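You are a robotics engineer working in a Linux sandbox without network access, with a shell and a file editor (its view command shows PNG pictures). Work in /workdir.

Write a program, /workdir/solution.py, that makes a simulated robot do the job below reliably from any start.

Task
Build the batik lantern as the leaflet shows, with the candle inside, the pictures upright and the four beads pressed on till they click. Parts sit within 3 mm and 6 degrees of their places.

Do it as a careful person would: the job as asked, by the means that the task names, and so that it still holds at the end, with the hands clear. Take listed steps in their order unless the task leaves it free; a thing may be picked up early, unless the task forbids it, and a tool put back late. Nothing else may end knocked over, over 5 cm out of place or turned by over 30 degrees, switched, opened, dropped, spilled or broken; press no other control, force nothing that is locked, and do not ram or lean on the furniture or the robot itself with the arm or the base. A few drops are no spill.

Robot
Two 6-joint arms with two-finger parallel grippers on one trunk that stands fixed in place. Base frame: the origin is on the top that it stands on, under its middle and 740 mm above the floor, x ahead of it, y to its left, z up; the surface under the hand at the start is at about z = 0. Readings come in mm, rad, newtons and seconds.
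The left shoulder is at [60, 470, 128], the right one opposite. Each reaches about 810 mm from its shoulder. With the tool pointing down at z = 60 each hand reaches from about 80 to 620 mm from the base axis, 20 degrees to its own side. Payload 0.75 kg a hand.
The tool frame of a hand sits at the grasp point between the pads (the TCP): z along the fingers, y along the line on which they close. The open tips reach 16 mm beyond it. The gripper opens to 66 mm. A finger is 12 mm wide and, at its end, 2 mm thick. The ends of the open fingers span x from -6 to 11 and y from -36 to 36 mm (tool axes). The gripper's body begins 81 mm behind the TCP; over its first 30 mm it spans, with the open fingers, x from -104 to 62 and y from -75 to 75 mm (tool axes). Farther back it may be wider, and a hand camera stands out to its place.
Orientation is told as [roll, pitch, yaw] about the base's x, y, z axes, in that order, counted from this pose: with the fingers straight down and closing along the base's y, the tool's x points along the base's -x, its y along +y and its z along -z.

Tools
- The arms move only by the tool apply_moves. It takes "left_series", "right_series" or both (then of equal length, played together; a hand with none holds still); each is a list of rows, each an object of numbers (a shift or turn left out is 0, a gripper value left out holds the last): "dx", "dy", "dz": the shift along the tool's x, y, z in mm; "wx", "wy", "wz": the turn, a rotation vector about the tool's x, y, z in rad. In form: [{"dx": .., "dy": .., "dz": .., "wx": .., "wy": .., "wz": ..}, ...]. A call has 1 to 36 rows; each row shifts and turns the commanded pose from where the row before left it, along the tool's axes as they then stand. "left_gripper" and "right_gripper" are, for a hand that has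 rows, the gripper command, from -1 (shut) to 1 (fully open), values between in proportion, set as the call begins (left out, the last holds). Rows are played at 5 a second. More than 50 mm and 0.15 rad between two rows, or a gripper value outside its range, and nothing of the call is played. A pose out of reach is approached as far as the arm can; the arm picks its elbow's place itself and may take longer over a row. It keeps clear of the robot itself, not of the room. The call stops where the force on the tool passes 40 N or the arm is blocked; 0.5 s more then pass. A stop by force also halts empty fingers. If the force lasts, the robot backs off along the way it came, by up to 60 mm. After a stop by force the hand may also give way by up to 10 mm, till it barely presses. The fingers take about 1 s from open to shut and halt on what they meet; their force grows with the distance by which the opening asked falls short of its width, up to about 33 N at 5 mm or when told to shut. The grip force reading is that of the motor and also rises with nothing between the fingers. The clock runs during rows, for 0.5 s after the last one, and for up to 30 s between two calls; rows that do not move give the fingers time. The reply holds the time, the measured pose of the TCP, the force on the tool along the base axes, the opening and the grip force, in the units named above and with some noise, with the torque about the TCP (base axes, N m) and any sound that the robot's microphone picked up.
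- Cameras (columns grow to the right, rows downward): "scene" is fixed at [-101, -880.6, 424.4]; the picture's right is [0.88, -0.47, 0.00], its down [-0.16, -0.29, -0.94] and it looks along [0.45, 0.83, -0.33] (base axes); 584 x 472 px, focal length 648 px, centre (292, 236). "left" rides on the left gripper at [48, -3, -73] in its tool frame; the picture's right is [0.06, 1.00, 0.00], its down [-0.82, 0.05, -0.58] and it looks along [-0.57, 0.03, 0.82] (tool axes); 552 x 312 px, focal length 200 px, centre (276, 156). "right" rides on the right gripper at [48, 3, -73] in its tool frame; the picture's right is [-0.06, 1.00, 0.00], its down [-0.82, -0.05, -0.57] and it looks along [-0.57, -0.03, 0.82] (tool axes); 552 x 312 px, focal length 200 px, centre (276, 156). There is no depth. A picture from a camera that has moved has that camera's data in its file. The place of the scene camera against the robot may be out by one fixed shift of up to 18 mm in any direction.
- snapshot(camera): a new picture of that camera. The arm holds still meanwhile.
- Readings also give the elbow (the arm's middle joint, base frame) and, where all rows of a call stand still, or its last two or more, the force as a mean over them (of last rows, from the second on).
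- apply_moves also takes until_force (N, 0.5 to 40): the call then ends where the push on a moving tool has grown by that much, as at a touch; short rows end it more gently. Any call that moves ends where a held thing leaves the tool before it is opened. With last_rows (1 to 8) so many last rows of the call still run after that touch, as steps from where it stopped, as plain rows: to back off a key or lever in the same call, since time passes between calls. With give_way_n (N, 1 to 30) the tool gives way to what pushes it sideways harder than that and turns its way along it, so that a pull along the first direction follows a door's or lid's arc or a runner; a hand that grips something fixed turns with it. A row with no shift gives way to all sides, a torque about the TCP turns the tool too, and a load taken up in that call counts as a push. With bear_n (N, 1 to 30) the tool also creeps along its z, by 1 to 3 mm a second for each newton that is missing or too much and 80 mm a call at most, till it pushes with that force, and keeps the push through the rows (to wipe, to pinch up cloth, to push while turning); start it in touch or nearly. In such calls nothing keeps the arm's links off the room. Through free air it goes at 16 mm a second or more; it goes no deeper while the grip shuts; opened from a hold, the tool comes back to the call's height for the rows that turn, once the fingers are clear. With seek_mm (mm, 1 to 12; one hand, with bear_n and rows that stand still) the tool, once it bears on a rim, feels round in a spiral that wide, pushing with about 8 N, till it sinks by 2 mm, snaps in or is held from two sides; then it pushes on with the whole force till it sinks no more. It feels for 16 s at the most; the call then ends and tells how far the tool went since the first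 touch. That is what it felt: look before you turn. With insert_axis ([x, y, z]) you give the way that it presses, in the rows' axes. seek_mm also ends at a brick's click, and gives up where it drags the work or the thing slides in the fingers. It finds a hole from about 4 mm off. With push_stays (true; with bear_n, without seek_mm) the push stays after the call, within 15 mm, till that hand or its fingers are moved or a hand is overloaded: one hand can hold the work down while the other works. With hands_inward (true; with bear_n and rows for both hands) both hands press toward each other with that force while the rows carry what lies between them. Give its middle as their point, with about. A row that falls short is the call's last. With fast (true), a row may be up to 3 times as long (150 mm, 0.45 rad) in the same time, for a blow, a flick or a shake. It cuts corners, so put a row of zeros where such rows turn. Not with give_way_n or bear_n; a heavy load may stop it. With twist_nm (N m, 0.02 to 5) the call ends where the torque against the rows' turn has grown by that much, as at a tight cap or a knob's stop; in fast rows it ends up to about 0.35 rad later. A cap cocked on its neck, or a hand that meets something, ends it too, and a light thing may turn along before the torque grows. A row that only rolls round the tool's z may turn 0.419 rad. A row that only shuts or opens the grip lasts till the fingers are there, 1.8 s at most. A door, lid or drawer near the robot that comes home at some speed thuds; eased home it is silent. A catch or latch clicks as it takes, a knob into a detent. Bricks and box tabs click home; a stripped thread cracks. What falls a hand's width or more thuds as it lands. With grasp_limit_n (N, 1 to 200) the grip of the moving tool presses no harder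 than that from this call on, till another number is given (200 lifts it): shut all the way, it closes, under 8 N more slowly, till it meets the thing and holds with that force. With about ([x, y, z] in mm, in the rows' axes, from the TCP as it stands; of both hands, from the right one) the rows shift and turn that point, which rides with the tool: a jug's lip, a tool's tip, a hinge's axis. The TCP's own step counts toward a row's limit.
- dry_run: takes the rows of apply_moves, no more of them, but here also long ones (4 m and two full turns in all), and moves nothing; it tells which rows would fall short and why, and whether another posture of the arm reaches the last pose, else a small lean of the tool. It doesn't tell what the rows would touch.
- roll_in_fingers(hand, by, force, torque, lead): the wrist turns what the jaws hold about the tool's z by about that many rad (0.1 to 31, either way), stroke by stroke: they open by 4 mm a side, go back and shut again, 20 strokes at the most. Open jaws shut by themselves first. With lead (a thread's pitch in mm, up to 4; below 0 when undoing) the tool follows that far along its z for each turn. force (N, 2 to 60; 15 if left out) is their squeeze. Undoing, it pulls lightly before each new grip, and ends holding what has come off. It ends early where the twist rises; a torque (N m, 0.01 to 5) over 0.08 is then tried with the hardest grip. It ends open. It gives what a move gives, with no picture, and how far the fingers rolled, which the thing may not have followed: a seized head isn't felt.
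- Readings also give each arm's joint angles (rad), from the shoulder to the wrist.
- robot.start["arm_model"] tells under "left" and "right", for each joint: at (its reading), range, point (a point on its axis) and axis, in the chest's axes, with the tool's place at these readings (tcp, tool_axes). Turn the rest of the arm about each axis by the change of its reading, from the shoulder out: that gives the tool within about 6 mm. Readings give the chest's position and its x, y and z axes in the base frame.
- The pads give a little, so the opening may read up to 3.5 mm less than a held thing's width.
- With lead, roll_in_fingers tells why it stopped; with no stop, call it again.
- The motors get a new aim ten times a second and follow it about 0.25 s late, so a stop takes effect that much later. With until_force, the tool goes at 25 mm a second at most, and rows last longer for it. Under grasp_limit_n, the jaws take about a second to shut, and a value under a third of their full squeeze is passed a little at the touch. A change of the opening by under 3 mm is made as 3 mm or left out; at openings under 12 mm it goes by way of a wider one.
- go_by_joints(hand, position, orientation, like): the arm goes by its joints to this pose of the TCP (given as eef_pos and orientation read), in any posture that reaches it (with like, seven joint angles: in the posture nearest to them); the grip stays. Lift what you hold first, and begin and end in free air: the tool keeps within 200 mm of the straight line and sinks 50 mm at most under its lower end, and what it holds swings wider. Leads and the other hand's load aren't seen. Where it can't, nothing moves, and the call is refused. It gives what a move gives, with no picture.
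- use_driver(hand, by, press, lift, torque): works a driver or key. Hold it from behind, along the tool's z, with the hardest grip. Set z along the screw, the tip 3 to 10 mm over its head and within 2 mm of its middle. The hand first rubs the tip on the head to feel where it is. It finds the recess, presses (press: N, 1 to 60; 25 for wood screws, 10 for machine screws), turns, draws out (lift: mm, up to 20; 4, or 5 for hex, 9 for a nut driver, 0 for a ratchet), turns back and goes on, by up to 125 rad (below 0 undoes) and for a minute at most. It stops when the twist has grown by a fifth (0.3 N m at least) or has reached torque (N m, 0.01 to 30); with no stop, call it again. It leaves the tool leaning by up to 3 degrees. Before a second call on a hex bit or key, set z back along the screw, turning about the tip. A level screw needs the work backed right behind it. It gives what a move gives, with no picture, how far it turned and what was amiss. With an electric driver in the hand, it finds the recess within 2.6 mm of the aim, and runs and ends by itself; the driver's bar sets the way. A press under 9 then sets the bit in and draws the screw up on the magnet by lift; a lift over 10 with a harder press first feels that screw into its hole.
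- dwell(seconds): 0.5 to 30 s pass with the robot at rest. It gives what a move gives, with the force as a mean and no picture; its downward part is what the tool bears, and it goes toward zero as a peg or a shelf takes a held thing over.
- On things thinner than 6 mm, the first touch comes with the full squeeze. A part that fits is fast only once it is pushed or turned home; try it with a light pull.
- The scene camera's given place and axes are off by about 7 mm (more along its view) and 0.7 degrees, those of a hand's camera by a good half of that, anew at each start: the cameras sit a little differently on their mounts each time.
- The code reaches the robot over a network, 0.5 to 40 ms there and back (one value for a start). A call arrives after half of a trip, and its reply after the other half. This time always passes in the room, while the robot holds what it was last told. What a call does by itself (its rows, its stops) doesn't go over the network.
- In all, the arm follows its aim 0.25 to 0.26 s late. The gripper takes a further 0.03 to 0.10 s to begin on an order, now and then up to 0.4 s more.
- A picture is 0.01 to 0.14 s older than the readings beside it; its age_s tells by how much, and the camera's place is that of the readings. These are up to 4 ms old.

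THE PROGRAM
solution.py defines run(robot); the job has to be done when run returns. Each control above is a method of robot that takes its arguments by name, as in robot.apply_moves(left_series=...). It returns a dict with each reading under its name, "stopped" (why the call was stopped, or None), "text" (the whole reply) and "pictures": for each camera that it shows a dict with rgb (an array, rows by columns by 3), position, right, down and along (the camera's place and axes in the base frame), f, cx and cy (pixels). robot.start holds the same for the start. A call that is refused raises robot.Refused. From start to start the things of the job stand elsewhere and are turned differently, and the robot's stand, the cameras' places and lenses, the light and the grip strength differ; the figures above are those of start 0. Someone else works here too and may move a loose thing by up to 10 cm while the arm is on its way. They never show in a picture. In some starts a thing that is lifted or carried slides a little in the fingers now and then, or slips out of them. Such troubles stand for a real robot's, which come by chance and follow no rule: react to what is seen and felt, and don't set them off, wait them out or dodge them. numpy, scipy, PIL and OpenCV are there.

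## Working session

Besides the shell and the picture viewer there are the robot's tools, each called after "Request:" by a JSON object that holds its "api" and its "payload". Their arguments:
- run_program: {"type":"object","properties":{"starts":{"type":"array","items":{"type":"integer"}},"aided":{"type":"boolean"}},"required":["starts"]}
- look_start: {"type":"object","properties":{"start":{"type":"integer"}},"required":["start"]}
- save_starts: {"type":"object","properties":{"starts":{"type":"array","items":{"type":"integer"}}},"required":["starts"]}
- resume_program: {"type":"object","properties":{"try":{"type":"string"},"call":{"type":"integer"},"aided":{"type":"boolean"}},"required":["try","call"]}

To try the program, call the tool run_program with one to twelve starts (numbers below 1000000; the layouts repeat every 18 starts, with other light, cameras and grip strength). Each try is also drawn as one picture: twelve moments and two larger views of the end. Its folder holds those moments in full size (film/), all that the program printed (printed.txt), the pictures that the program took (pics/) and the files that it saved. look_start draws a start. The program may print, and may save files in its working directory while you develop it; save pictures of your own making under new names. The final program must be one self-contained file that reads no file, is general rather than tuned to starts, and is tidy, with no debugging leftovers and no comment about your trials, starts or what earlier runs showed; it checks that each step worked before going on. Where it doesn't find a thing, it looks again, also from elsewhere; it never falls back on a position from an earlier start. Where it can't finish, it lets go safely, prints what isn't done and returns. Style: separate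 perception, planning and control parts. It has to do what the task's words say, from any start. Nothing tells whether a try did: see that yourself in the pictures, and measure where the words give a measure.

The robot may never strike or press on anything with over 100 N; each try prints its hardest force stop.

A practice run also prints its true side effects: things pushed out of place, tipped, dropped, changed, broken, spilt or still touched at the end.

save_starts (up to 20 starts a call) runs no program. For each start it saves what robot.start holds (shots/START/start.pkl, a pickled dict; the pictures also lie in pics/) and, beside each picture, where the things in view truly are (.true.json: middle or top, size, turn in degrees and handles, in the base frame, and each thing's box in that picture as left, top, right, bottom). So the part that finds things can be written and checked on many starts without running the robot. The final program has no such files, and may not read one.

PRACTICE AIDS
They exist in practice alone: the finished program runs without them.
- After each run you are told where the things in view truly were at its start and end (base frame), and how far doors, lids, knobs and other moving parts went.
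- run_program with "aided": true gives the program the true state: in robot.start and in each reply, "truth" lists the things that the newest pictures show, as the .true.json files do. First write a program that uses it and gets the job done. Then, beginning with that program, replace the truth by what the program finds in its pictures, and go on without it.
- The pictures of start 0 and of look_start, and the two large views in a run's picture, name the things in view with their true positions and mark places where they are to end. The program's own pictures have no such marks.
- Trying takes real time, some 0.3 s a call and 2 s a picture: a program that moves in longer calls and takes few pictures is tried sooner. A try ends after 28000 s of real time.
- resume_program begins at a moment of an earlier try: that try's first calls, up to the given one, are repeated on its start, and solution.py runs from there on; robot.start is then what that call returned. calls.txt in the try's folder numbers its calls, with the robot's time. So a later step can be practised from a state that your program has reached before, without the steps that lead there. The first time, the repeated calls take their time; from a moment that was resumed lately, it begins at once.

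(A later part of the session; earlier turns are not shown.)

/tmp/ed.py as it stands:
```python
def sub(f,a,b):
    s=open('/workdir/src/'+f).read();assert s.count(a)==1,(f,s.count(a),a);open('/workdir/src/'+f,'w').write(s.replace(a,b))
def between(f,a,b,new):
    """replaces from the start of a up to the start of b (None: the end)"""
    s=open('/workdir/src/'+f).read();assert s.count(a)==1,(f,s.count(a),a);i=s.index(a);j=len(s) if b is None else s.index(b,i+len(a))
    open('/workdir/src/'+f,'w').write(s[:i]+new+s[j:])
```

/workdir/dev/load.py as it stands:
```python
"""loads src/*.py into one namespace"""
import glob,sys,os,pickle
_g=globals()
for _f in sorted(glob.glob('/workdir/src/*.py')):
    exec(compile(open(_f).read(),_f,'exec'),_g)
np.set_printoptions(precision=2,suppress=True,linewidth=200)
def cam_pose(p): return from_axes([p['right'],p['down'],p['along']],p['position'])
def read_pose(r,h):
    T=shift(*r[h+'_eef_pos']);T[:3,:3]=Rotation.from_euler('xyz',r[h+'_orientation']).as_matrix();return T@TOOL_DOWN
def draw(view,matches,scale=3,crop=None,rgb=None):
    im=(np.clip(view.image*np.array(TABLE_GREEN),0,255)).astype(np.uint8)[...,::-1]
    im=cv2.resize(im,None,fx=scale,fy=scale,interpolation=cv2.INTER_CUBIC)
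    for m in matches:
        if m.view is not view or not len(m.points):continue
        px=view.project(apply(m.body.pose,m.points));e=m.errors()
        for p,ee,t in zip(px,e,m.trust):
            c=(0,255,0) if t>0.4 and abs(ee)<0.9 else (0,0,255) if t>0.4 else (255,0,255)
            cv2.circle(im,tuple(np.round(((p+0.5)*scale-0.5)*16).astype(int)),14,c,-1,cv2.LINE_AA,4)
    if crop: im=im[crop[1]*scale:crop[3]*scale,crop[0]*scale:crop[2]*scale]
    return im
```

```bash
cd /workdir && cat src/h_plan.py src/h_steps.py src/i_arm.py
```

```text
# ======================================================================================
# Planning, part 1: where a hand can be, and its ways
# ======================================================================================

ROOM = 22.0
GUARD = (113.0, 22.0, 82.0)    # radius, bottom and top of the drum round its foot that an arm keeps out of


def hand_pose(point, yaw=0.0, tilt=0.0):
    """The hand with its pads at a point; it looks along the yaw, and tilt swings its tips that way."""
    return shift(*point) @ turn(z=yaw) @ turn(y=-tilt) @ TOOL_DOWN @ shift(*-PAD)


@functools.cache
def hand_points(opening):
    """Points on the outside of the hand, in the tool's axes."""
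    points = []
    for z in (16, 10, 3, -5, -14, -24, -34, -44, -56, -68):
        back, front = max(-7 + 0.363 * z, -27), 12 - 0.2 * z + 10 * (z < -40)
        inner, outer = 1.5 - 0.1 * z, min(8.9 - 0.45 * z, 33)
        points += [(x, side * (opening / 2 + y), z) for x in np.linspace(back, front, 4)
                   for y in (inner, outer) for side in (1, -1)]
    points += [(x, y, -81) for x in np.linspace(-104, 62, 13) for y in np.linspace(-75, 75, 12)]
    points += [(x, y, -66) for x in (36, 60) for y in (-14, 0, 14)]
    points += [(x, y, z) for x in (-104, -20, 62) for y in (-75, 0, 75) for z in (-110, -150)]
    points += [(x, y, z) for x, y in circle(55, count=8) for z in (-190, -235)]
    return np.array(points)


def box_points(shape):
    """Points all through the boxes round a shape."""
    grids = [itertools.product(*[np.linspace(a, b, int((b - a) / 14) + 2) for a, b in zip(*box)]) for box in shape.boxes]
    return np.array([point for grid in grids for point in grid])


def clearance(points, obstacles, least=60.0):
    """How near points come to any of the obstacles, if that is less than least."""
    places = np.array([body.place for body in obstacles]).reshape(-1, 3)
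    distances = np.linalg.norm(places - np.clip(places, points.min(0), points.max(0)), axis=1)
    for body, distance in zip(obstacles, distances):
        if distance < body.shape.radius + least:
            least = min(least, distance_to(body, points).min())
    return least


def joint_room(joints):
    return np.minimum(joints - JOINT_LOW, JOINT_HIGH - joints).min()


def strain(linkage, poses):
    """How awkward poses are for an arm: nothing for easy ones, infinite out of reach."""
    worst = 0.0
    for pose in poses:
        joints = linkage.readings_for(pose)
        if joint_room(joints) < 0:
            return np.inf
        worst = max(worst, 8 * max(0.6 - joints[2], 0) ** 2 + 8 * max(0.25 - joint_room(joints), 0)
                    + 3 * max(0.6 - joints[4], 0))
    return worst


def guard_room(linkage, pose, points):
    """How far points of the hand are from the arm's guard, as its motors reckon."""
    if np.linalg.norm(pose[:2, 3] - linkage.shoulder[:2]) > 280:
        return np.inf
    radius, bottom, top = GUARD
    x, y, z = (apply(linkage.pose(linkage.readings_for(pose)), points) - linkage.shoulder * (1, 1, 0)).T
    return np.max([np.hypot(x, y) - radius, bottom - z, z - top], axis=0).min()


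def trouble_at(linkage, pose, rise, opening, obstacles):
    """What speaks against the hand coming to a pose in a straight line; rise leads to where that begins."""
    steps = [shift(*share * rise) @ pose for share in (0, 1 / 3, 1)]
    cost = strain(linkage, steps[::2])
    if cost == np.inf:
        return cost
    wrist = apply(pose, (0, 0, -linkage.lengths[-1]))
    outward = unit((wrist - linkage.shoulder) * (1, 1, 0))
    forearm = [wrist - back * outward + aside * np.cross(outward, UP) for back in (60, 110, 160) for aside in (-50, 50)]
    points = hand_points(opening)
    room = clearance(np.vstack([*[apply(step, points) for step in steps], *forearm]), obstacles, 30)
    guard = min(guard_room(linkage, step, points) for step in steps)
    if room < 1.5 or guard < -4:
        return np.inf
    return cost + 6 / room + 0.25 * max(14 - guard, 0) + 0.06 * pose[:3, 0] @ outward


def raised(linkage, pose, height):
    """A pose lifted to a height and, where that is out of reach, drawn toward the shoulder and turned."""
    pose = shift(z=max(height - pose[2, 3], 0)) @ pose
    inward = unit((linkage.shoulder - pose[:3, 3]) * (1, 1, 0))
    for _ in range(40):
        if linkage.readings_for(pose)[2] > 0.25:
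            break
        pose = shift(*6 * inward) @ pose
    joints = linkage.readings_for(pose)
    return pose if joint_room(joints) > 0.02 else linkage.true_pose(np.clip(joints, JOINT_LOW + 0.02, JOINT_HIGH - 0.02))


def detours(linkage, first, last):
    """Lists of poses to pass between two, the shortest first."""
    yield []
    high = max(first[2, 3], last[2, 3])
    for aside in [None, (60, 0), (0, 110), (130, 0), (90, 130), (-60, 0), (0, 220)]:
        for height in np.arange(high, max(high, 330) + 1, 25):
            vias = [raised(linkage, pose, height) for pose in (first, last)]
            if aside:
                middle = linkage.true_pose(sum(map(linkage.readings_for, vias)) / 2)
                middle = shift(aside[0], aside[1] * np.sign(linkage.shoulder[1])) @ middle
                vias.insert(1, raised(linkage, middle, height))
            yield vias


def route(linkage, first, last, points, obstacles):
    """Poses between two by which these points of the hand pass all obstacles."""
    def room_at(pose):
        world = apply(pose, points)
        return min(clearance(world, obstacles), world[:, 2].min(), guard_room(linkage, pose, points) + 6)

    def spare_room(stops):
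        for a, b in zip(stops, stops[1:]):
            for joints in np.linspace(a, b, int(np.abs(b - a).max() / 0.04) + 2)[1:]:
                pose = linkage.true_pose(joints)
                needed = [room - 2 + 0.15 * np.linalg.norm(pose[:2, 3] - end[:2, 3]) + 15 * gap(pose, end)[1]
                          for end, room in ends]
                yield room_at(pose) - min(ROOM, *needed)

    ends = [(pose, room_at(pose)) for pose in (first, last)]
    best, most = None, -ROOM / 2
    for vias in detours(linkage, first, last):
        stops = [linkage.readings_for(pose) for pose in (first, *vias, last)]
        least = np.inf if min(map(joint_room, stops[1:])) >= 0 else -np.inf
        for spare in spare_room(stops):
            least = min(least, spare)
            if least <= most:
                break
        else:
            best, most = vias, least
            if most >= 0:
                break
    if best is None:
        raise Trouble("there is no free way for the arm")
    return best

# ======================================================================================
# Planning, part 2: which hand takes what, how, and where the lantern is built
# ======================================================================================

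# The leaflet's steps after the base: each kind of part with its places on the base, in order.
STEPS = {
    "candle": [shift(z=FLOOR)],
    "post": SOCKETS,
    "flower pane": SLOTS[0::2],
    "fish pane": SLOTS[1::2],
    "roof": [shift(z=FLOOR + POST_SHOULDER)],
    "bead": [shift(*corner, FLOOR + POST_SHOULDER + ROOF_PLATE) for corner in CORNERS],
}
LANTERN = box_shape((-62, -62, 0), (62, 62, 147))
APPROACH = 26.0
AWKWARD = 2.0
CARRYING = 0.4
FAILURE = 0.6


@dataclasses.dataclass
class Handling:
    """How a kind of part is taken and put."""
    holds: list         # poses of the hand in the part's axes
    turns: int          # by how many equal turns the part maps onto itself
    width: float        # between the fingers
    opening: float      # of the fingers as they come and go
    above: float        # how far the fingers must rise to be clear of it
    rim: float          # how far above its place it enters
    feet: np.ndarray    # the points of it that have to meet their holes
    pins: float = 0.0   # how much higher than that it has to pass between pins
    odd: list = ()      # holds that serve only to draw it out of a corner, along the fingers
    thin: bool = False  # it turns in the fingers when a corner of it is pushed

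    def gripped(self, opening):
        return abs(opening + 1 - self.width) < min(3, self.width / 2)


def holds(points, yaws, tilts):
    return [hand_pose(point, yaw * DEG, tilt * DEG) for point in points for yaw in yaws for tilt in tilts]


MIDDLE = np.zeros((1, 3))
ODD_TILTS = [-36, -26, -14, 40, 50]
PIN = POST_LENGTH - POST_SHOULDER
PANE_HANDLING = Handling(holds([(0, 0, PANE_HEIGHT - 19)], [0], [5, 10]), 2, 4, 20, 21,
                         POST_SHOULDER + FLOOR - BASE_TOP, ring(rectangle(PANE_WIDTH, 0), 0), PIN, thin=True)
HANDLING = {
    "base": Handling(holds([(0, 41, 14), (0, -41, 14)], [0], [-12, 0, 12, 24]), 4, 43, 56, 10, 0, MIDDLE),
    "candle": Handling(holds([(0, 0, 21)], [0], [0, 12, 24, 34]), 16, 38, 54, 33, BASE_TOP - FLOOR, MIDDLE,
                       odd=holds([(0, 0, 19)], [0], ODD_TILTS)),
    "post": Handling(holds([(0, 0, 80)], [0, 90, 180, 270], [0, 8, 15]), 1, 20, 34, 58, BASE_TOP - FLOOR,
                     ring(rectangle(14, 14), 0)),
    "flower pane": PANE_HANDLING,
    "fish pane": PANE_HANDLING,
    "roof": Handling(holds([(0, 0, 36)], [0, 22, 45, 68], [0, 10, 20]), 4, 20, 38, 14, PIN, ring(CORNERS, 0),
                     odd=holds([(0, 0, 36)], [0, 22, 45, 68], [-12, 32])),
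    "bead": Handling(holds([(0, 0, 10.5)], [0], [0, 12, 24, 34]), 16, 20, 36, 14, PIN - ROOF_PLATE, MIDDLE,
                     odd=holds([(0, 0, 10.5)], [0], ODD_TILTS)),
}


@dataclasses.dataclass
class Move:
    """A way to bring a part from the pose in which it stands to a place; false if there is none."""
    cost: float = np.inf
    arm: object = None
    part: Body = None
    hold: np.ndarray = None
    pose: np.ndarray = None
    place: np.ndarray = None
    slanted: bool = False

    def __bool__(self):
        return bool(self.cost < np.inf)


def best_of(moves):
    return min(moves, key=lambda move: move.cost, default=Move())


def rise_from(pose, height, slanted=False):
    """The shift that raises a hand by a height, straight up or back along its fingers."""
    return height * (pose[:3, 2] / pose[2, 2] if slanted else UP)


def reach_for(arm, handling, hold, pose, height, obstacles, slanted=False):
    """The least trouble in coming down with a hold to a pose or an equal one, and that pose."""
    poses = np.array(quarter_turns(pose, handling.turns))
    costs = [trouble_at(arm.linkage, hand, rise_from(hand, height + APPROACH, slanted), handling.opening, obstacles)
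             for hand in poses @ hold]
    return min(costs) + 0.25 * tilt_of(hold @ TOOL_DOWN), poses[int(np.argmin(costs))]


def moves_to(place, picks, obstacles):
    """For each part's picks, the best move to a place."""
    puts = {}

    def finish(pick):
        handling, way = HANDLING[pick.part.name], (pick.arm, id(pick.hold))
        if way not in puts:
            puts[way] = reach_for(pick.arm, handling, pick.hold, place, handling.rim + handling.pins, obstacles)
        return dataclasses.replace(pick, cost=pick.cost + puts[way][0], place=puts[way][1])

    return [best_of(map(finish, ways)) for ways in picks]


def pair_up(places, picks, obstacles):
    """Gives places to parts so that all the moves cost least; the moves come in the places' order."""
    table = [moves_to(place, picks, obstacles) for place in places]
    costs = np.minimum([[move.cost for move in row] for row in table], 1e3)
    return [table[place][part] for place, part in zip(*linear_sum_assignment(costs))]


class Planner:
    def __init__(self, arms, bench):
        self.arms, self.bench = arms, bench
        self.failures = []

    def obstacles(self, *spared):
        return [body for body in self.bench.things + self.bench.fixtures if not set(body.chain()) & set(spared)]

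    def picks(self, part, more=(), odd=False):
        """The ways in which the arms can take a part, as moves that have no place yet."""
        handling, obstacles, picks = HANDLING[part.name], [*self.obstacles(part), *more], []
        ways = [(hold, False) for hold in handling.holds] + [(hold, True) for hold in handling.odd if odd]
        for arm, (hold, slanted) in itertools.product(self.arms, ways):
            x, y, _ = part.place - arm.linkage.shoulder
            pose = flat(*part.place[:2], np.arctan2(y, x)) if part.name in ROUND else part.pose
            cost, pose = reach_for(arm, handling, hold, pose, handling.above, obstacles, slanted)
            cost += FAILURE * sum(move.part is part and move.arm is arm and move.hold is hold for move in self.failures)
            picks.append(Move(cost, arm, part, hold, pose, slanted=slanted))
        return list(filter(None, picks))

    def next_move(self, parts, places):
        """The move to the first of these places, chosen so that the other parts can follow."""
        move = pair_up(places, [self.picks(part) for part in parts], self.obstacles(*parts))[0]
        if not move:
            raise Trouble(f"no hand can bring the {parts[0].name} to its place")
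        return move

    def station(self):
        """The place for the base at which both racks' parts are most easily put in."""
        base = self.bench.one("base")
        loose = [part for part in self.bench.all("roof", *ROUND) if self.picks(part, odd=True)]
        fixed = self.obstacles(base, *loose)
        picks = {kind: [self.picks(part) for part in self.bench.all(kind)] for kind in ("flower pane", "fish pane", "post")}
        floors = {kind: sum(best_of(ways).cost + 0.15 for ways in picks[kind]) for kind in picks}
        carry = [self.picks(base)]
        middle = np.mean([arm.linkage.shoulder for arm in self.arms], axis=0)
        grid = itertools.product((140, 125, 155, 170, 190, 115), (-35, -22, -48, -10, -62, 5), range(0, 90, 15))
        best, least = None, np.inf
        for pose in [flat(middle[0] + x, middle[1] + y, yaw * DEG) for x, y, yaw in grid] + [None]:
            cost = sum(floors.values()) + CARRYING * (pose is not None)
            station = base.pose if pose is None else pose
            room = clearance(apply(station, box_points(LANTERN)), fixed)
            cost += 10 / room if room > 8 else np.inf
            cost += CARRYING / 2 * sum(distance_to(Body("lantern", LANTERN, station), part.place) < 70 for part in loose)
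            for kind in picks:
                if cost < least and picks[kind]:
                    moves = pair_up([station @ place for place in STEPS[kind]], picks[kind], fixed)
                    cost += sum(move.cost for move in moves) - floors[kind]
            if cost < least and (pose is None or moves_to(station, carry, fixed)[0]):
                best, least = station, cost
        if best is None:
            raise Trouble("there is no place at which both hands can work on the lantern")
        return best

    def in_the_way(self, part, station):
        """Whether a loose part lies where the lantern will stand, or is hard to take when its turn comes."""
        lantern = Body("lantern", LANTERN, station)
        if clearance(apply(part.pose, box_points(part.shape)), [lantern]) < 14:
            return True
        return best_of(self.picks(part, [] if part.name == "candle" else [lantern])).cost > AWKWARD

    def move_aside(self, part, station):
        """The move that brings a part, held or not, to a free spot near by."""
        lantern = Body("lantern", LANTERN, station)
        obstacles = [*self.obstacles(part), lantern]
        picks = [Move(0, arm, part, arm.hold) for arm in self.arms if arm.held is part] or self.picks(part, odd=True)
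        picks = [pick for pick in picks if pick.cost < best_of(picks).cost + 1]
        spots = [flat(x, y, yaw_of(part.pose)) for x in range(150, 460, 25) for y in range(-375, 376, 25)
                 if all(np.hypot(*arm.linkage.shoulder[:2] - (x, y)) > 180 for arm in self.arms)]
        best = Move()
        for spot in sorted(spots, key=lambda spot: gap(spot, part.pose)[0]) if picks else []:
            if clearance(apply(spot, box_points(part.shape)), obstacles) > 22 and distance_to(lantern, spot[:3, 3]) > 100:
                best = best_of([best, *moves_to(spot, [picks], obstacles)])
                if best.cost < best_of(picks).cost + 0.55:
                    break
        return best

    def press(self, part, height):
        """The arm and its pose for pressing with shut fingertips on a point above a part's origin."""
        point, obstacles, ways = apply(part.pose, (0, 0, height)), self.obstacles(part), []
        for arm, yaw, tilt in itertools.product(self.arms, range(0, 360, 30), (0, 8)):
            pose = hand_pose(point, yaw * DEG, tilt * DEG) @ shift(*PAD - FINGERTIP)
            stretch = np.linalg.norm(point - arm.linkage.shoulder)
            cost = trouble_at(arm.linkage, pose, APPROACH * UP, 36, obstacles) + 0.1 * tilt + 0.008 * stretch
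            ways.append((cost + 0.1 * gap(arm.pose, pose)[1], arm, pose))
        cost, arm, pose = min(ways, key=lambda way: way[0])
        if cost == np.inf:
            raise Trouble(f"no hand can press on the {part.name}")
        return arm, inverse(part.pose) @ pose

    def lookout(self, arm, pose):
        """A pose beside the given one, from which the camera sees past a wide thing in the fingers."""
        sides = [shift(*side * 140 * unit(pose[:3, 1] * (1, 1, 0))) @ pose for side in (1, -1)]
        points = apply(inverse(arm.pose) @ arm.held.pose, box_points(arm.held.shape))
        obstacles = self.obstacles(arm.held)
        return min(sides, key=lambda side: trouble_at(arm.linkage, side, 0 * UP, 20, obstacles)
                   + 20 / max(clearance(apply(side, points), obstacles), 1e-3))

# ======================================================================================
# Control, part 1: one arm
# ======================================================================================

FULL_OPENING = 66.0
ROW_KEYS = ("dx", "dy", "dz", "wx", "wy", "wz")
MOST_ROWS = 36
TOUCHING = -np.inf
FRICTION_BAND = np.array([5, 14, 14, 4.5, 6, 5]) / 1000
FRICTION_BY_LOAD = np.array([0, 25, 0, 0, 0, 0]) / 1000
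SMALLEST_STEP = np.array([0.5, 1.2, 1.2, 0.8, 0.8, 1]) / 1000


class Arm:
    """Moves one hand to true poses, allowing for the errors and the friction of its joints."""

    def __init__(self, robot, side):
        self.robot, self.side = robot, side
        self.sign = 1 if side == "left" else -1
        self.linkage = Linkage(robot.start, side)
        self.seat = Body("seat", local=shift(*PAD))
        self.slack = np.eye(4)
        self.held = None
        self.home = None
        self.sounds = []
        self.read(robot.start)
        self.command = self.reading
        self.bias = np.zeros(6)
        picture = robot.start["pictures"][side]
        camera = from_axes([picture["right"], picture["down"], picture["along"]], picture["position"])
        self.mount = inverse(self.reading) @ camera
        self.mount_known = False

    def read(self, reply):
        self.reply = reply
        self.listen(reply)
        self.reading = shift(*reply[self.side + "_eef_pos"])
        self.reading[:3, :3] = Rotation.from_euler("xyz", reply[self.side + "_orientation"]).as_matrix()
        self.reading = self.reading @ TOOL_DOWN
        self.joints = self.linkage.joints(self.reading)
        self.opening = reply[self.side + "_opening"]
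        self.correct(self.slack)

    def listen(self, reply):
        if reply.get("heard"):
            self.sounds.append(str(reply["heard"]))

    def correct(self, slack):
        """Sets what the hand is known to be off from the linkage's reckoning, hereabouts."""
        self.slack = slack
        self.hand = self.seat.parent = Body("hand", local=slack @ self.linkage.true_pose(self.joints))

    @property
    def pose(self):
        return self.hand.local

    @property
    def push(self):
        """The force with which the hand seems to press down, friction included."""
        return self.reply.get(self.side + "_mean force", self.reply[self.side + "_contact_force"])[2]

    @property
    def hold(self):
        """The hand's pose in the axes of what it holds."""
        return inverse(self.held.pose) @ self.pose

    def joints_for(self, pose):
        return self.linkage.readings_for(inverse(self.slack) @ pose)

    def look(self):
        reply = self.robot.snapshot(camera=self.side)
        self.listen(reply)
        return HandView(reply["pictures"][self.side], self.linkage, self.joints, self.hand, self.mount, self.opening)

    def find_mount(self):
        """Measures how the camera sits on the hand from where the fingers show."""
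        view = self.look()
        fingers, view.fingers = view.fingers, []
        fit = Fit([view], fingers, {view.camera: spread(4, 4, 0.4, 0.4)}, [], (24, 18, 14, 10, 6, 4, 3, 2))
        if min(map(fit.quality, fingers)) < 0.8:
            return False
        self.mount = view.camera.local
        return True

    def play(self, aims, pause=1, pace=40.0, **options):
        """Runs the commanded pose through joint angles; tells whether it got to the end."""
        rows = []
        for aim in aims:
            first, last = self.command, self.linkage.pose(aim)
            distance, angle = gap(first, last)
            count = int(max(distance / pace, angle / 0.13)) + 1
            for k in range(count):
                pose = blend(first, last, (k + 1) / count)
                rows.append(dict(zip(ROW_KEYS, to_vector(inverse(self.command) @ pose).tolist())))
                self.command = pose
        rows += [{}] * pause
        for k in range(0, len(rows), MOST_ROWS):
            self.read(self.robot.apply_moves(**{self.side + "_series": rows[k:k + MOST_ROWS]}, **options))
            if self.reply["stopped"] or "out of reach" in self.reply["text"]:
                self.command, self.bias = self.reading, np.zeros(6)
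                return False
        return True

    def follow(self, path, pause=2, free_below=np.inf, **options):
        """Goes through joint readings, each joint's aim leading it by as much as its friction takes.

        Where it ends with less than a given push, the hand is free and what it misses is allowed for from then on.
        """
        before, lead = self.joints, self.linkage.joints(self.command) - self.joints
        origin, moved, aims = self.joints, np.zeros(6, bool), []
        for joints in path:
            step = joints - before
            moves = np.abs(step) > SMALLEST_STEP
            band = FRICTION_BAND + FRICTION_BY_LOAD * np.abs(self.linkage.twists(joints)[1])
            lead = np.where(moves, self.bias + np.sign(step) * band / 2, lead)
            before, moved = np.where(moves, joints, before), moved | moves
            aims.append(before + lead)
        arrived = self.play(aims, pause, **options)
        if arrived and self.push < free_below:
            trust = 1.0 if np.abs(self.joints - origin).max() > 0.1 else 0.7
            self.bias += trust * moved * np.clip(before - self.joints, -0.03, 0.03)
        return arrived

    def swing(self, *poses, **options):
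        """Goes to poses by the straight way in joint angles."""
        path = [self.joints]
        for pose in poses:
            goal = self.joints_for(pose)
            path += list(np.linspace(path[-1], goal, int(np.abs(goal - path[-1]).max() / 0.07) + 2)[1:])
        return self.follow(path[1:], **options)

    def slide(self, *poses, step=12.0, **options):
        """Goes to poses along straight lines."""
        path, first = [], self.pose
        for last in poses:
            distance, angle = gap(first, last)
            count = int(max(distance / step, angle * 200 / step)) + 1
            path += [self.joints_for(blend(first, last, (k + 1) / count)) for k in range(count)]
            first = last
        return self.follow(path, **options)

    def miss(self, pose, points):
        return np.linalg.norm(apply(pose, points) - apply(self.pose, points), axis=-1).max()

    def settle(self, pose, tolerance=1.0, points=(PAD,), tries=6):
        """Nudges the hand till these points of it are within tolerance of where a pose has them."""
        for _ in range(tries):
            if self.miss(pose, points) <= tolerance or not self.slide(pose, pause=4):
                break
        return self.miss(pose, points) <= tolerance

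    def bear(self, pose, enough, steps=22):
        """Strives for a pose inside a thing, and so pushes harder step by step without bending aside."""
        bias = self.bias.copy()
        for _ in range(steps):
            if enough() or not self.slide(pose):
                break
        self.bias = bias
        self.relax()

    def grip(self, opening, pause=5, **options):
        options[self.side + "_gripper"] = float(np.clip(2 * opening / FULL_OPENING - 1, -1, 1))
        self.play([], pause, **options)

    def relax(self):
        """Takes the push out of the hand, where it stands."""
        self.play([self.joints + self.bias], 2)
```

```bash
cd /workdir && cat src/j_job.py src/k_run.py
```

```text
# ======================================================================================
# Control, part 2: looking, taking, putting and pressing
# ======================================================================================

# Places of the left hand (the right one mirrors them), with its yaw and tilt in degrees.
REST = (270, 440, 280, -90, 0)
SURVEY = [REST, (270, 300, 280, -90, 3), (250, 190, 260, -90, 12), (240, 150, 240, -80, 26), (170, 210, 280, 0, -14),
          (210, 210, 290, 0, -3), (290, 200, 290, 0, 2), (330, 190, 280, 0, 12), (310, 300, 260, 40, 10)]
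SECOND_SURVEY = [(400, 420, 230, -40, 10), (400, 280, 230, -70, 14), (330, 130, 230, -60, 22), (260, 150, 230, -130, 8),
                 (190, 250, 230, -150, 0), (240, 320, 230, 70, -8)]
HAND_LEEWAY = spread(1.5, 1.5, 0.4, 0.4)
PANE_PLAY = np.array([0.4, 0.4, 0.2, 0.5 * DEG, 0.2 * DEG, 0.4 * DEG])
LOOSE = {"post": spread(0.3, 0.2, 0.5, 0.7), "flower pane": PANE_PLAY, "fish pane": PANE_PLAY,
         "candle": spread(0.3, 0.1), "roof": spread(0.8, 0.2, 0.2, 0.6), "bead": spread(0.3, 0.5, 0.3)}
SEAT_LEEWAY = np.array([3, 0.5, 3, 1 * DEG, 4 * DEG, 1.5 * DEG])
BEAD_SEAT_LEEWAY = np.array([3, 0.5, 0.1, 0, 0, 0])
SLIDES = [shift(x, 0, z) @ turn(y=pitch * DEG) for x in (0, -7, 7) for z in (0, -8, 8) for pitch in (0, -12, 12, -24, 24)]
SEEN = 0.42
GONE = 0.25
HOVER = 3.5
AIM = 0.6
SHIFTED = 3.0
FREE_PUSH = (2.5, 5.0)
STRAYED = 1.3
MOST_TRIES = 12
TOUCH = 4.5
LIGHT_TOUCH = 1.5
SEATED = 5.5
ASKEW = 3 * DEG
SLID_FAR = 11.0
LOOSE_GRIP = 12.0
HARDEST_PRESS = 34.0
# Where to aim beside a place, along the hand's x and y, in one attempt after the other.
AIMS = [(0, 0), (0, 0), (0.8, 0), (-0.8, 0), (0, 0.7), (0, -0.7), (1.6, 0), (-1.6, 0), (0, 0)]


def mirrored(arm, x, y, z, yaw, tilt):
    return hand_pose((x, arm.sign * y, z), arm.sign * yaw * DEG, tilt * DEG)


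class Worker:
    def __init__(self, robot):
        self.arms = [Arm(robot, "left"), Arm(robot, "right")]
        self.bench = Bench([arm.linkage for arm in self.arms])
        self.planner = Planner(self.arms, self.bench)
        self.seats = {}
        self.clicked = set()

    def travel(self, arm, goal, pause=3):
        points = hand_points(round(arm.opening))
        if arm.held:
            points = np.vstack([points, apply(inverse(arm.hold), box_points(arm.held.shape))])
        arm.correct(np.eye(4))
        vias = route(arm.linkage, arm.pose, goal, points, self.planner.obstacles(arm.held))
        arrived = arm.swing(*vias, goal, pause=pause)
        self.check_grip(arm)
        if not arrived:
            raise Trouble(f"the {arm.side} arm did not get there: {arm.reply['stopped']}")

    def park(self, *arms):
        for arm in arms:
            if arm.miss(mirrored(arm, *REST), [PAD]) > 30:
                self.travel(arm, mirrored(arm, *REST), 1)

    def come(self, arm, goal):
        """Sends the other arm out of the way first."""
        self.park(*[other for other in self.arms if other is not arm])
        self.travel(arm, goal)

    def look_round(self, places):
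        views = []
        for arm in self.arms:
            self.park(*self.arms)
            if not arm.held:
                arm.grip(FULL_OPENING, 4)
            for place in places:
                with contextlib.suppress(Trouble):
                    self.travel(arm, mirrored(arm, *place), 4)
                    arm.mount_known = arm.mount_known or arm.find_mount()
                    views.append(arm.look())
            for view in views:
                if view.linkage is arm.linkage:
                    view.camera.local = arm.mount
        self.park(*self.arms)
        return views

    def survey(self, find):
        """Looks over the table, and once more from other places if something is still missing."""
        views = []
        for places in (SURVEY, SECOND_SURVEY):
            views += self.look_round(places)
            find(views)
            if not self.bench.missing():
                break
        for arm in self.arms:
            arm.correct(np.eye(4))

    def look_at(self, arm, body, reaches=NEAR, view=None):
        """Brings the hand and a standing thing, with all that stands with it, into line with a picture."""
        view, root = view or arm.look(), body.chain()[-1]
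        family = self.bench.family(root)
        free = {view.hand: HAND_LEEWAY, root: spread(4, 0, 0, 2 * (root.name not in ROUND)),
                **{member: LOOSE[member.name] for member in family if member is not root}}
        before = {member: member.local for member in free}
        reckoned = arm.linkage.true_pose(arm.joints)
        fit = Fit([view], family, free, self.bench.things, reaches, {**self.seats, view.hand: reckoned})
        if fit.quality(root) < SEEN:
            for member, local in before.items():
                member.local = local
            raise Lost(f"the {root.name} is not where it was")
        arm.correct(view.hand.local @ inverse(reckoned))
        return fit

    def look_at_seat(self, arm):
        """Measures how the held part sits in the fingers; it may have slid."""
        view, part, before = arm.look(), arm.held, arm.seat.local
        leeway = BEAD_SEAT_LEEWAY if part.name == "bead" else SEAT_LEEWAY
        best = Fit([view], [part], {arm.seat: leeway}, self.bench.things, NEAR).quality(part), arm.seat.local
        for slide in SLIDES if best[0] < GOOD_FIT and part.name != "bead" else []:
            arm.seat.local = before @ slide
            quality = Fit([view], [part], {arm.seat: leeway}, self.bench.things, WIDE).quality(part)
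            if quality - 0.1 > best[0]:
                best = quality - 0.1, arm.seat.local
        arm.seat.local = best[1]
        return view

    def check_grip(self, arm):
        part = arm.held
        if part and not HANDLING[part.name].gripped(arm.opening):
            arm.held = None
            self.bench.drop(part)
            raise Lost(f"the {part.name} slipped out of the fingers")

    def take(self, move):
        arm, part, hold = move.arm, move.part, move.hold
        handling = HANDLING[part.name]

        def over(height):
            return shift(*rise_from(part.pose @ hold, height, move.slanted)) @ part.pose @ hold

        part.pose = move.pose
        arm.home = part.parent, part.local
        self.seats.pop(part, None)
        arm.sounds.clear()
        arm.grip(handling.opening, 1)
        self.come(arm, over(handling.above + APPROACH))
        self.look_at(arm, part, WIDE)
        arm.settle(over(handling.above + 4), 2)
        view = arm.look()
        if self.look_at(arm, part, view=view).quality(part) < SEEN:
            raise Lost(f"the {part.name} is not where it was")
        if part.name == "post" and self.bench.tell_grooves([view], part, 2.5):
            raise Trouble("the post's grooves face another way than it seemed from afar")
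        arm.slide(over(5))
        arm.settle(over(0), 0.9)
        if arm.miss(over(0), [PAD]) > 4:
            raise Trouble(f"the {arm.side} hand did not get down to the {part.name}")
        beside = to_vector(inverse(arm.pose) @ part.pose @ hold) * (1, 0, 1, 0, 1, 0)
        arm.grip(0, 7)
        if not handling.gripped(arm.opening):
            raise Lost(f"the fingers did not close on the {part.name}")
        self.bench.calibration.release(part)
        arm.held, arm.seat.local = part, from_vector(beside) @ shift(*PAD)
        part.parent, part.local = arm.seat, inverse(hold @ shift(*PAD))
        lift = rise_from(arm.pose, APPROACH + 6, move.slanted)
        arm.slide(shift(*lift) @ arm.pose, step=6, pace=8, free_below=TOUCHING)
        self.check_grip(arm)

    def align(self, arm, mark, aim, tolerance, look=False):
        """Brings the held part to a pose given in the axes of a standing thing; tells whether it got there."""
        part, hold = arm.held, arm.hold

        def off():
            aside, height = offset(part, mark.pose @ aim)
            return max(aside, 0.3 * height)

        for _ in range(12):
            arm.slide(mark.pose @ aim @ arm.hold)
            self.check_grip(arm)
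            if look and off() < 1.5 * tolerance:
                self.look_at(arm, mark, view=None if part.name in ROUND else self.look_at_seat(arm))
                if offset(part, arm.pose @ inverse(hold))[0] > SHIFTED:
                    return False
            if off() < tolerance:
                return True
        return False

    def lower(self, arm, place, rim, free_push, gently=False):
        """Goes straight down till the held part meets something; gives its height over the place."""
        start, depth = arm.pose, 0.0
        height = arm.held.place[2] - place[2, 3]
        while height > -6 and depth < rim + 45:
            lag = arm.pose[2, 3] + depth - start[2, 3]
            depth += 2 if lag > 1.5 else 6 if height > rim - 5 else np.clip(height - 2, 3, 14)
            guided = lag <= 1.5 and 16 < height < rim - 5
            arrived = arm.slide(shift(z=-depth) @ start, free_below=free_push + 1 if guided else TOUCHING)
            self.check_grip(arm)
            height = arm.held.place[2] - place[2, 3]
            if not arrived or arm.push > free_push + (LIGHT_TOUCH if gently and height > rim - 1 else TOUCH):
                break
        return height

    def come_down(self, arm, pose):
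        """Sinks through free air; gives the push that the joints' friction feigns on the way down."""
        arm.slide(pose @ arm.hold, free_below=FREE_PUSH[1] + 1)
        self.check_grip(arm)
        return np.clip(arm.push, *FREE_PUSH)

    def confirm(self, arm, part):
        """Checks that a part is where it was put, and looks from higher up and aside before it says no."""
        local, above = part.local, shift(z=40) @ arm.pose
        for aside in (None, 0, 50, -50):
            if aside is not None:
                self.travel(arm, raised(arm.linkage, above @ shift(y=aside), above[2, 3]))
            if self.look_at(arm, part, WIDE).quality(part) > GONE:
                return
            part.local = local
        self.bench.drop(part)
        raise Lost(f"the {part.name} did not stay where it was put")

    def let_go(self, arm, parent, local):
        part, handling = arm.held, HANDLING[arm.held.name]
        arm.relax()
        arm.grip(handling.opening)
        arm.held, part.parent, part.local = None, parent, local
        if parent:
            self.seats[part] = local
        if clicked(arm):
            self.clicked.add(part)
        arm.slide(shift(z=handling.above + 20) @ arm.pose, free_below=TOUCHING)
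        self.confirm(arm, part)

    def set_down(self, arm, place):
        self.come(arm, shift(z=APPROACH) @ place @ arm.hold)
        self.look_at_seat(arm)
        free_push = self.come_down(arm, shift(z=8) @ place)
        if self.lower(arm, place, 5, free_push) > 1.5 * SEATED:
            raise Trouble(f"the {arm.held.name} met something above the table")
        self.let_go(arm, None, flat(*arm.held.place[:2], yaw_of(arm.held.pose)))

    def try_place(self, arm, mark, aim, rim, pins):
        """Lowers the held part toward a place on a standing thing; gives the height at which it stopped."""
        self.align(arm, mark, shift(z=rim + max(pins + 10, 18)) @ aim, 0.9 if pins else 2)
        free_push = self.come_down(arm, shift(z=rim + 8) @ mark.pose @ aim)
        if not self.align(arm, mark, shift(z=rim + HOVER) @ aim, AIM, arm.held.name != "roof"):
            return None
        return self.lower(arm, mark.pose @ aim, rim, free_push, HANDLING[arm.held.name].thin)

    def regrip(self, arm):
        """Takes the held pane anew while it stands on the flat middle of its rack."""
        rack, local = arm.home
        place = flat(local[0, 3], 0, yaw_of(local), rack.shape.top)
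        self.come(arm, shift(z=APPROACH + 10) @ rack.pose @ place @ arm.hold)
        self.look_at(arm, rack, WIDE)
        self.lower(arm, rack.pose @ place, 5, self.come_down(arm, shift(z=10) @ rack.pose @ place), gently=True)
        arm.relax()
        arm.grip(LOOSE_GRIP)
        arm.seat.local = shift(*PAD)
        arm.settle(rack.pose @ place @ arm.hold, 0.9)
        arm.grip(0, 7)
        arm.slide(shift(z=APPROACH) @ arm.pose, step=6, pace=8, free_below=TOUCHING)
        self.check_grip(arm)

    def put_in(self, arm, mark, local, rim, pins=0.0):
        """Puts the held part into its place on a standing thing; one that sticks past half way is left to sink."""
        part, aims = arm.held, list(AIMS)
        hides_view, away = part.name == "roof", True
        for _ in range(MOST_TRIES):
            if hides_view or away:
                above = shift(z=rim + pins + APPROACH) @ mark.pose @ local @ arm.hold
                self.come(arm, self.planner.lookout(arm, above) if hides_view else above)
            self.look_at(arm, mark, WIDE, self.look_at_seat(arm))
            _, _, slid, _, turned, _ = to_vector(shift(*-PAD) @ arm.seat.local)
            away = HANDLING[part.name].thin and (abs(turned) > ASKEW or slid > SLID_FAR)
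            if away:
                self.regrip(arm)
                continue
            if hides_view:
                arm.slide(shift(z=rim + APPROACH) @ mark.pose @ local @ arm.hold)
            aim = local @ shift(*(arm.hold[:3, :2] @ aims[0]) * (1, 1, 0))
            height = self.try_place(arm, mark, aim, rim, pins)
            if height is not None:
                if height < max(SEATED, rim / 2):
                    return self.let_go(arm, mark, local)
                if offset(part, mark.pose @ aim)[0] < STRAYED:
                    aims = aims[1:] + aims[:1]
                if part.name == "bead":
                    arm.seat.pose = shift(z=np.clip(rim - height, -4, 4)) @ arm.seat.pose
            rise = (mark.pose @ local)[2, 3] + rim + pins + 20 - part.place[2]
            arm.slide(shift(z=rise) @ arm.pose, step=8, free_below=TOUCHING)
            self.check_grip(arm)
        raise Trouble(f"the {part.name} did not go into its place")

    def put_back(self, arm):
        rack, local = arm.home
        if rack:
            self.put_in(arm, rack, local, rack.shape.top - FLOOR)
        else:
            self.set_down(arm, local)

    def press(self, bead):
        """Presses on a bead with shut fingertips till it clicks."""
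        arm, hold = self.planner.press(bead, 18)
        arm.grip(HANDLING["bead"].opening, 1)
        self.come(arm, shift(z=16) @ bead.pose @ hold)
        self.confirm(arm, bead)
        if arm.miss(bead.pose @ hold, [FINGERTIP]) > APPROACH:
            self.travel(arm, shift(z=16) @ bead.pose @ hold)
        arm.grip(0, 1)
        arm.settle(shift(z=5) @ bead.pose @ hold, 0.8, [FINGERTIP])
        arm.sounds.clear()
        arm.bear(shift(z=-3.5) @ bead.pose @ hold, lambda: clicked(arm) or arm.push > HARDEST_PRESS)
        arm.slide(shift(z=APPROACH) @ arm.pose, free_below=TOUCHING)
        if not clicked(arm):
            raise Trouble("the bead did not click")
        self.clicked.add(bead)


def offset(part, pose):
    """How far a part's feet are beside, and above or below, where a pose has them."""
    feet = HANDLING[part.name].feet
    error = np.abs(apply(inverse(pose) @ part.pose, feet) - feet)
    return error[:, :2].max(), error[:, 2].max()


def clicked(arm):
    return any("snap" in sound or "click" in sound for sound in arm.sounds)

# ======================================================================================
# The job
# ======================================================================================

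ATTEMPTS = 6


class Job:
    def __init__(self, robot):
        self.worker = Worker(robot)
        self.arms, self.bench, self.planner = self.worker.arms, self.worker.bench, self.worker.planner
        self.move = None
        self.site = None

    def built(self, *kinds):
        return [part for part in self.bench.all(*kinds) if part.parent and part.parent.name == "base"]

    def open_places(self, kind):
        return [place for place in STEPS[kind] if all(gap(part.local, place)[0] > 10 for part in self.built(kind))]

    def loose_beads(self):
        return [bead for bead in self.built("bead") if bead not in self.worker.clicked]

    def persist(self, step, *arguments):
        """Tries a step till it works, putting things in order after each failure."""
        for attempt in range(ATTEMPTS):
            self.move = None
            try:
                return step(*arguments)
            except Trouble as trouble:
                print(f"Trouble: {trouble}.")
                if attempt == ATTEMPTS - 1:
                    raise
                self.recover(isinstance(trouble, Lost))

    def recover(self, lost):
        if self.move and not lost:
            self.planner.failures.append(self.move)
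        self.free_hands(lost)

    def free_hands(self, search=False):
        """Lifts empty hands clear, and puts held parts back where they came from."""
        for arm in self.arms:
            if not arm.held and arm.pose[2, 3] < 220:
                arm.relax()
                if self.move and arm is self.move.arm:
                    arm.grip(max(arm.opening, HANDLING[self.move.part.name].opening))
                    arm.slide(shift(*rise_from(arm.pose, 20, self.move.slanted)) @ arm.pose, free_below=TOUCHING)
                arm.slide(raised(arm.linkage, arm.pose, min(arm.pose[2, 3] + 70, 220)), free_below=TOUCHING)
        if search:
            self.worker.survey(self.bench.find_again)
        for arm in self.arms:
            if arm.held:
                self.worker.put_back(arm)

    def lay_down(self):
        """Sets what could not be put back on a free spot."""
        for arm in self.arms:
            move = arm.held and self.planner.move_aside(arm.held, self.bench.one("base").pose)
            if move:
                self.worker.set_down(arm, move.place)

    def take(self, move):
        self.move = move
        self.worker.take(move)

    def make_room(self, station, parts):
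        for part in parts:
            move = self.planner.in_the_way(part, station) and self.planner.move_aside(part, station)
            if move:
                self.take(move)
                self.worker.set_down(move.arm, move.place)

    def place_base(self):
        """Brings the base to where both hands reach it, its first two sockets the farthest from the posts."""
        station, base = self.planner.station(), self.bench.one("base")
        self.make_room(station, self.bench.all("roof", *ROUND))
        if gap(station, base.pose)[0] > 0:
            if clearance(apply(station, box_points(base.shape)), self.planner.obstacles(base)) < 4:
                raise Trouble("the place for the base is not free")
            self.take(self.planner.next_move([base], [station]))
            self.worker.set_down(self.move.arm, self.move.place)
        self.bench.calibration.release(base)
        self.site = base.place
        posts = self.bench.one("post rack").place
        base.local = max(quarter_turns(base.local), key=lambda pose: np.linalg.norm((pose @ SLOTS[0])[:3, 3] - posts))

    def add_part(self, kind):
        """Brings a part of this kind to the first place that is open."""
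        base, places = self.bench.one("base"), self.open_places(kind)
        if not self.built(*STEPS) and np.linalg.norm(base.place - self.site) > 25:
            self.place_base()
        parts = [part for part in self.bench.all(kind) if part.parent is not base]
        if not parts:
            raise Lost(f"no {kind} was found")
        if kind in ("roof", *ROUND):
            self.make_room(base.pose, parts)
        move = self.planner.next_move(parts, [base.pose @ place for place in places[:len(parts)]])
        local = inverse(base.pose) @ move.place
        self.take(move)
        self.worker.put_in(move.arm, base, local, HANDLING[kind].rim, HANDLING[kind].pins)

    def fasten(self, kind, count):
        """Sees to it that so many parts of a kind are in place, and that the beads have clicked."""
        while len(self.built(kind)) < count:
            self.add_part(kind)
        for bead in self.loose_beads():
            self.worker.press(bead)

    def build(self):
        for arm in self.arms:
            arm.slide(raised(arm.linkage, arm.pose, 280))
        self.worker.survey(self.bench.survey)
        self.persist(self.place_base)
        for kind, places in STEPS.items():
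            for count in range(len(places)):
                self.persist(self.fasten, kind, count + 1)

    def not_done(self):
        lines = [f"{len(self.open_places(kind))} x {kind} not in place" for kind in STEPS if self.open_places(kind)]
        return lines + ["a bead did not click"] * len(self.loose_beads())


def run(robot):
    job = Job(robot)
    try:
        job.build()
    except (Trouble, robot.Refused) as trouble:
        print(f"Stopped: {trouble}.")
    for step in (job.free_hands, job.lay_down, lambda: job.worker.park(*job.arms)):
        with contextlib.suppress(Trouble, robot.Refused):
            step()
    print("Not done: " + "; ".join(job.not_done()) if job.not_done() else "The lantern is built.")
```

```bash
cd /workdir && cat dev/harness.py dev/stats.py dev/t27.py dev/ed.py
```

```text
"""dev-only: runs the real program with tracing"""
import pickle,time,sys,traceback,copy,os
import load
from load import *
class Rec:
    def __init__(s,robot):s._r=robot;s.start=robot.start;s.items=[('start',{},robot.start)];s.Refused=robot.Refused;s.n=0;s.truth=robot.start.get('truth',[])
    def __getattr__(s,name):
        if name.startswith('_'):raise AttributeError(name)
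        def f(**k):
            r=getattr(s._r,name)(**k);s.n+=1;q=dict(r)
            q['pictures']={c:{**p,'rgb':cv2.imencode('.png',p['rgb'])[1]} for c,p in r.get('pictures',{}).items()};s.items.append((name,k,q))
            if name=='snapshot':s.truth=r.get('truth',[])
            if r.get('heard'):log('HEARD',r['heard'])
            if r.get('stopped'):log('STOPPED',r['stopped'][:150])
            if 'out of reach' in r.get('text',''):log('OUT OF REACH')
            return r
        return f
R=None;F=None;STATES={};JOB=None
def log(*a):print(R.n,*a,file=F,flush=True)
def V(T,d=1):
    v=to_vector(T);return np.r_[v[:3],v[3:]/DEG].round(d).tolist()
NM={'base':'lantern base','roof':'lantern roof','post':'grooved post','bead':'corner bead','candle':'battery candle'}
def true(b):
    c=apply(b.pose,(0,0,b.shape.boxes[:,1,2].max()/2));T=[t for t in R.truth if t['name']==NM.get(b.name,b.name)]
    if not T:return ''
    t=min(T,key=lambda t:np.linalg.norm(c-t['centre']));return 'err%s tilt%s'%((c-t['centre']).round().astype(int).tolist(),t['tilt'])
class Pk(pickle.Pickler):
    def persistent_id(s,o):
        if isinstance(o,Rec):return 'robot'
        if isinstance(o,Calibration):return 'cal'
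        if isinstance(o,dict) and 'text' in o and 'stopped' in o:return 'reply'
        if isinstance(o,Shape):
            for k,v in SHAPES.items():
                if o is v:return k
def wrap_(cls,name,before=None,after=None):
    f=getattr(cls,name)
    def g(self,*a,**k):
        c=before(self,*a,**k) if before else None
        r=f(self,*a,**k)
        if after:after(self,r,c,*a,**k)
        return r
    setattr(cls,name,g)
import io
def state(self,r,c):
    b=io.BytesIO();Pk(b).dump((JOB.arms,JOB.bench,JOB.worker.seats));STATES[R.n]=b.getvalue()
wrap_(Arm,'look',after=state)
def ini(self,r,c,robot):
    global JOB;JOB=self
wrap_(Job,'__init__',after=ini)
wrap_(Worker,'survey',after=lambda s,r,c,f:log('SURVEY missing',s.bench.missing(),[k.name for k in s.bench.fixtures][7:],[(b.name,V(b.pose,0)[:2],true(b)) for b in s.bench.things if b.parent is None],[(a.mount_known,(a.linkage.errors[:6]/DEG).round(1).tolist()) for a in s.arms]))
wrap_(Planner,'station',after=lambda s,r,c:log('STATION',V(r,0)))
wrap_(Worker,'take',lambda s,m:log('TAKE',m.part.name,m.arm.side,'cost %.1f'%m.cost,'tilt %.0f'%(tilt_of(m.hold@TOOL_DOWN)/DEG),V(m.pose,0)[:2],'->',V(m.place,0)[:2]),lambda s,r,c,m:log('  taken',V(m.arm.seat.local),m.arm.opening))
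wrap_(Worker,'look_at',lambda s,a,b,*x,**k:inverse(a.pose)@b.pose,lambda s,f,c,a,b,*x,**k:log('    look',b.name,'q %.2f %.2f n %d'%(f.quality(b),f.quality(b.chain()[-1]),f.count(b.chain()[-1])),'moved',V(inverse(c)@inverse(a.pose)@b.pose),true(b)))
def seat_after(s,v,c,a):
    m=Match(v,a.held,[*s.bench.things,*v.fingers],2);log('    seat',V(a.seat.local),'q %.2f n %d'%(m.support()/(len(m.points)+5),len(m.points)),true(a.held))
wrap_(Worker,'look_at_seat',after=seat_after)
wrap_(Worker,'align',lambda *a:R.n,lambda s,r,c,a,m,aim,*l:len(l)>1 and log('   aligned',r,R.n-c,V(inverse(m.pose@aim)@a.held.pose)))
def low_b(s,a,place,rim,fp,*_):
    s.tr=[];f=a.slide
    def g(*x,**k):
        r=f(*x,**k);s.tr.append((*V(inverse(place)@a.held.pose)[:3],round(a.push,1))) if a.held else 0;return r
    a.slide=g
def low_a(s,r,c,a,place,rim,fp,*_):
    del a.slide;log('   LOWER',a.held.name,'h %.1f'%r,'free %.1f'%fp,s.tr)
_lower=Worker.lower
def lower(s,a,*x):
    low_b(s,a,*x)
    try:r=_lower(s,a,*x)
    except Exception:
        del a.slide;raise
    low_a(s,r,0,a,*x);return r
Worker.lower=lower
wrap_(Worker,'press',lambda s,b:R.n,lambda s,r,c,b:log('  PRESS',True,[(x[2].get('left_mean force',[0]*3)[2],x[2].get('right_mean force',[0]*3)[2]) for x in R.items[c+1:] if x[0]!='snapshot'][-12:]))
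wrap_(Worker,'regrip',lambda s,a:log('TROUBLE REGRIP',V(a.seat.local)))
def tr(s,lost):log('TROUBLE',traceback.format_exc().strip().split('\n')[-1])
wrap_(Job,'recover',tr)
def go(robot):
    global R,F;R=Rec(robot);F=open('trace.txt','w');t=time.time()
    try:load.run(R)
    except BaseException:log(traceback.format_exc());raise
    finally:
        log('END',JOB.not_done(),'cpu %d wall %d'%(time.process_time(),time.time()-t));pickle.dump(R.items,open('log.pkl','wb'));pickle.dump(STATES,open('states.pkl','wb'))
import sys,glob,re,collections
for f in sorted(glob.glob('/workdir/runs/%s_start*/trace.txt'%sys.argv[1]),key=lambda f:int(f.split('start')[1].split('/')[0])):
    o=[];L=open(f).read().split('\n');qmin=1
    for l in L:
        w=l.split()
        if len(w)<2:continue
        if w[1]=='LOWER':
            h=float(re.search(r' h (\S+)',l)[1]);k=l.split('LOWER ')[1].split(' h ')[0]
            if h>(5.5 if k=='bead' else 4):o.append('%s:miss-%s(%.0f)'%(w[0],k,h))
        if w[1]=='aligned' and w[2]=='False':o.append(w[0]+':shifted')
        if w[1]=='aligned' and int(w[3])>16:o.append(w[0]+':long%s'%w[3])
        if w[1] in('TROUBLE','STOPPED','OUT'):o.append(w[0]+':'+' '.join(w[1:])[:70].replace('TROUBLE load.',''))
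        if w[1]=='HEARD' and w[2]!='snap':o.append(w[0]+':'+w[2])
        if w[1]=='look':
            q=re.search(r'q (\S+) (\S+)',l)
            if float(q[2])<0.6:o.append('%s:q%s'%(w[0],q[2]))
        if w[1]=='seat':
            q=float(re.search(r' q (\S+)',l)[1])
            if q<0.55:o.append('%s:seatq%s'%(w[0],q))
        if w[1]=='END':o.append(' '.join(w[:-4]))
    print(f.split('/')[-2],' | '.join(o))
"""the real Job with kinematic stand-ins for the hands; args: seed starts"""
from sim import *
import load
class Fake:
    def __init__(s,arms,B,rng):
        s.arms,s.bench,s.planner,s.rng=arms,B,Planner(arms,B),rng;s.o=[];s.moved=set();s.clicked=set()
        for a in arms:s.at(a,mirrored(a,*REST))
    def at(s,a,p):a.joints=a.linkage.readings_for(p);a.correct(np.eye(4))
    def travel(s,arm,goal,pause=0):
        points=hand_points(round(arm.opening))
        if arm.held:points=np.vstack([points,apply(inverse(arm.hold),box_points(arm.held.shape))])
        try:route(arm.linkage,arm.pose,goal,points,s.planner.obstacles(arm.held))
        except Trouble:
            s.o.append('NOWAY %s %s'%(V(arm.pose)[:3],V(goal)[:3]));raise
        s.at(arm,goal)
    park,come,put_back=Worker.park,Worker.come,Worker.put_back
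    def survey(s,f):pass
    def take(s,m):
        a,p,H=m.arm,m.part,HANDLING[m.part.name];p.pose=m.pose;a.home=p.parent,p.local;a.opening=H.opening
        s.come(a,shift(z=H.above+APPROACH)@p.pose@m.hold)
        if s.rng and p.parent is None and p not in s.moved and p.name!='base':
            s.moved.add(p);old=p.local
            for _ in range(50):
                p.local=shift(*s.rng.uniform(40,100)*heading(s.rng.uniform(0,7)))@old
                if clearance(apply(p.pose,box_points(p.shape)),s.planner.obstacles(p))>15 and p.place[0]>20:s.o.append('MOVED %s'%V(p.pose)[:2]);raise Lost('moved')
            p.local=old
        s.at(a,p.pose@m.hold);a.held=p;p.attach(a.seat);a.opening=H.width;s.at(a,shift(z=32)@a.pose)
        s.o.append('%s%s %.1f t%.0f'%(p.name[:2],a.side[0].upper(),m.cost,tilt_of(m.hold@TOOL_DOWN)/DEG))
    def put(s,a,parent,local,rise):
        p=a.held;H=HANDLING[p.name];place=local if parent is None else parent.pose@local;hold=a.hold
        if p.name=='roof' and parent:s.come(a,s.planner.lookout(a,shift(z=rise+APPROACH)@place@hold))
        else:s.come(a,shift(z=rise+APPROACH)@place@hold)
        p.parent,p.local,a.held,a.opening=parent,local,None,H.opening;s.at(a,shift(z=H.above+20)@place@hold)
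    def set_down(s,a,place):s.put(a,None,place,0);s.o[-1]+='>%s'%V(place)[:2]
    def put_in(s,a,mark,local,rim,pins=0):s.put(a,mark,local,rim+pins)
    def press(s,b):
        s.clicked.add(b)
        a,hold=s.planner.press(b,18);s.come(a,shift(z=16)@b.pose@hold);return True
Arm.relax=Arm.grip=lambda *a,**k:0
def slide(a,p,**k):a.joints=a.linkage.readings_for(p);a.correct(np.eye(4))
Arm.slide=slide
load.print=lambda *a:W.o.append(str(a[0])) if 'moved' not in a[0] else 0
seed=int(sys.argv[1])
for s in map(int,sys.argv[2:]):
    arms,B=world(s);t=time.time();W=Fake(arms,B,seed and np.random.default_rng(seed*100+s));load.Worker=lambda r:W
    J=Job(None)
    try:J.build()
    except Trouble as e:W.o.append('STOP '+str(e))
    bad=[o for o in W.o if o[:2] in('NO','ST','Tr') or o[2] in 'LR' and float(o.split()[1])>1.6]
    print(s,'%ds'%(time.time()-t),V(B.one('base').pose)[[0,1,5]],len(W.o),' | '.join(W.o if any(o[:2]=='ST' for o in W.o) else bad),flush=True)
def path(f):return '/workdir/src/'+f+('' if f.endswith('.py') else '.py')
def sub(f,a,b):
    s=open(path(f)).read();assert s.count(a)==1,(f,s.count(a),a);open(path(f),'w').write(s.replace(a,b))
def between(f,a,b,new):
    """replaces from the start of a up to the start of b (None: the end)"""
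    s=open(path(f)).read();assert s.count(a)==1,(f,s.count(a),a);i=s.index(a);j=len(s) if b is None else s.index(b,i+len(a))
    open(path(f),'w').write(s[:i]+new+s[j:])
```

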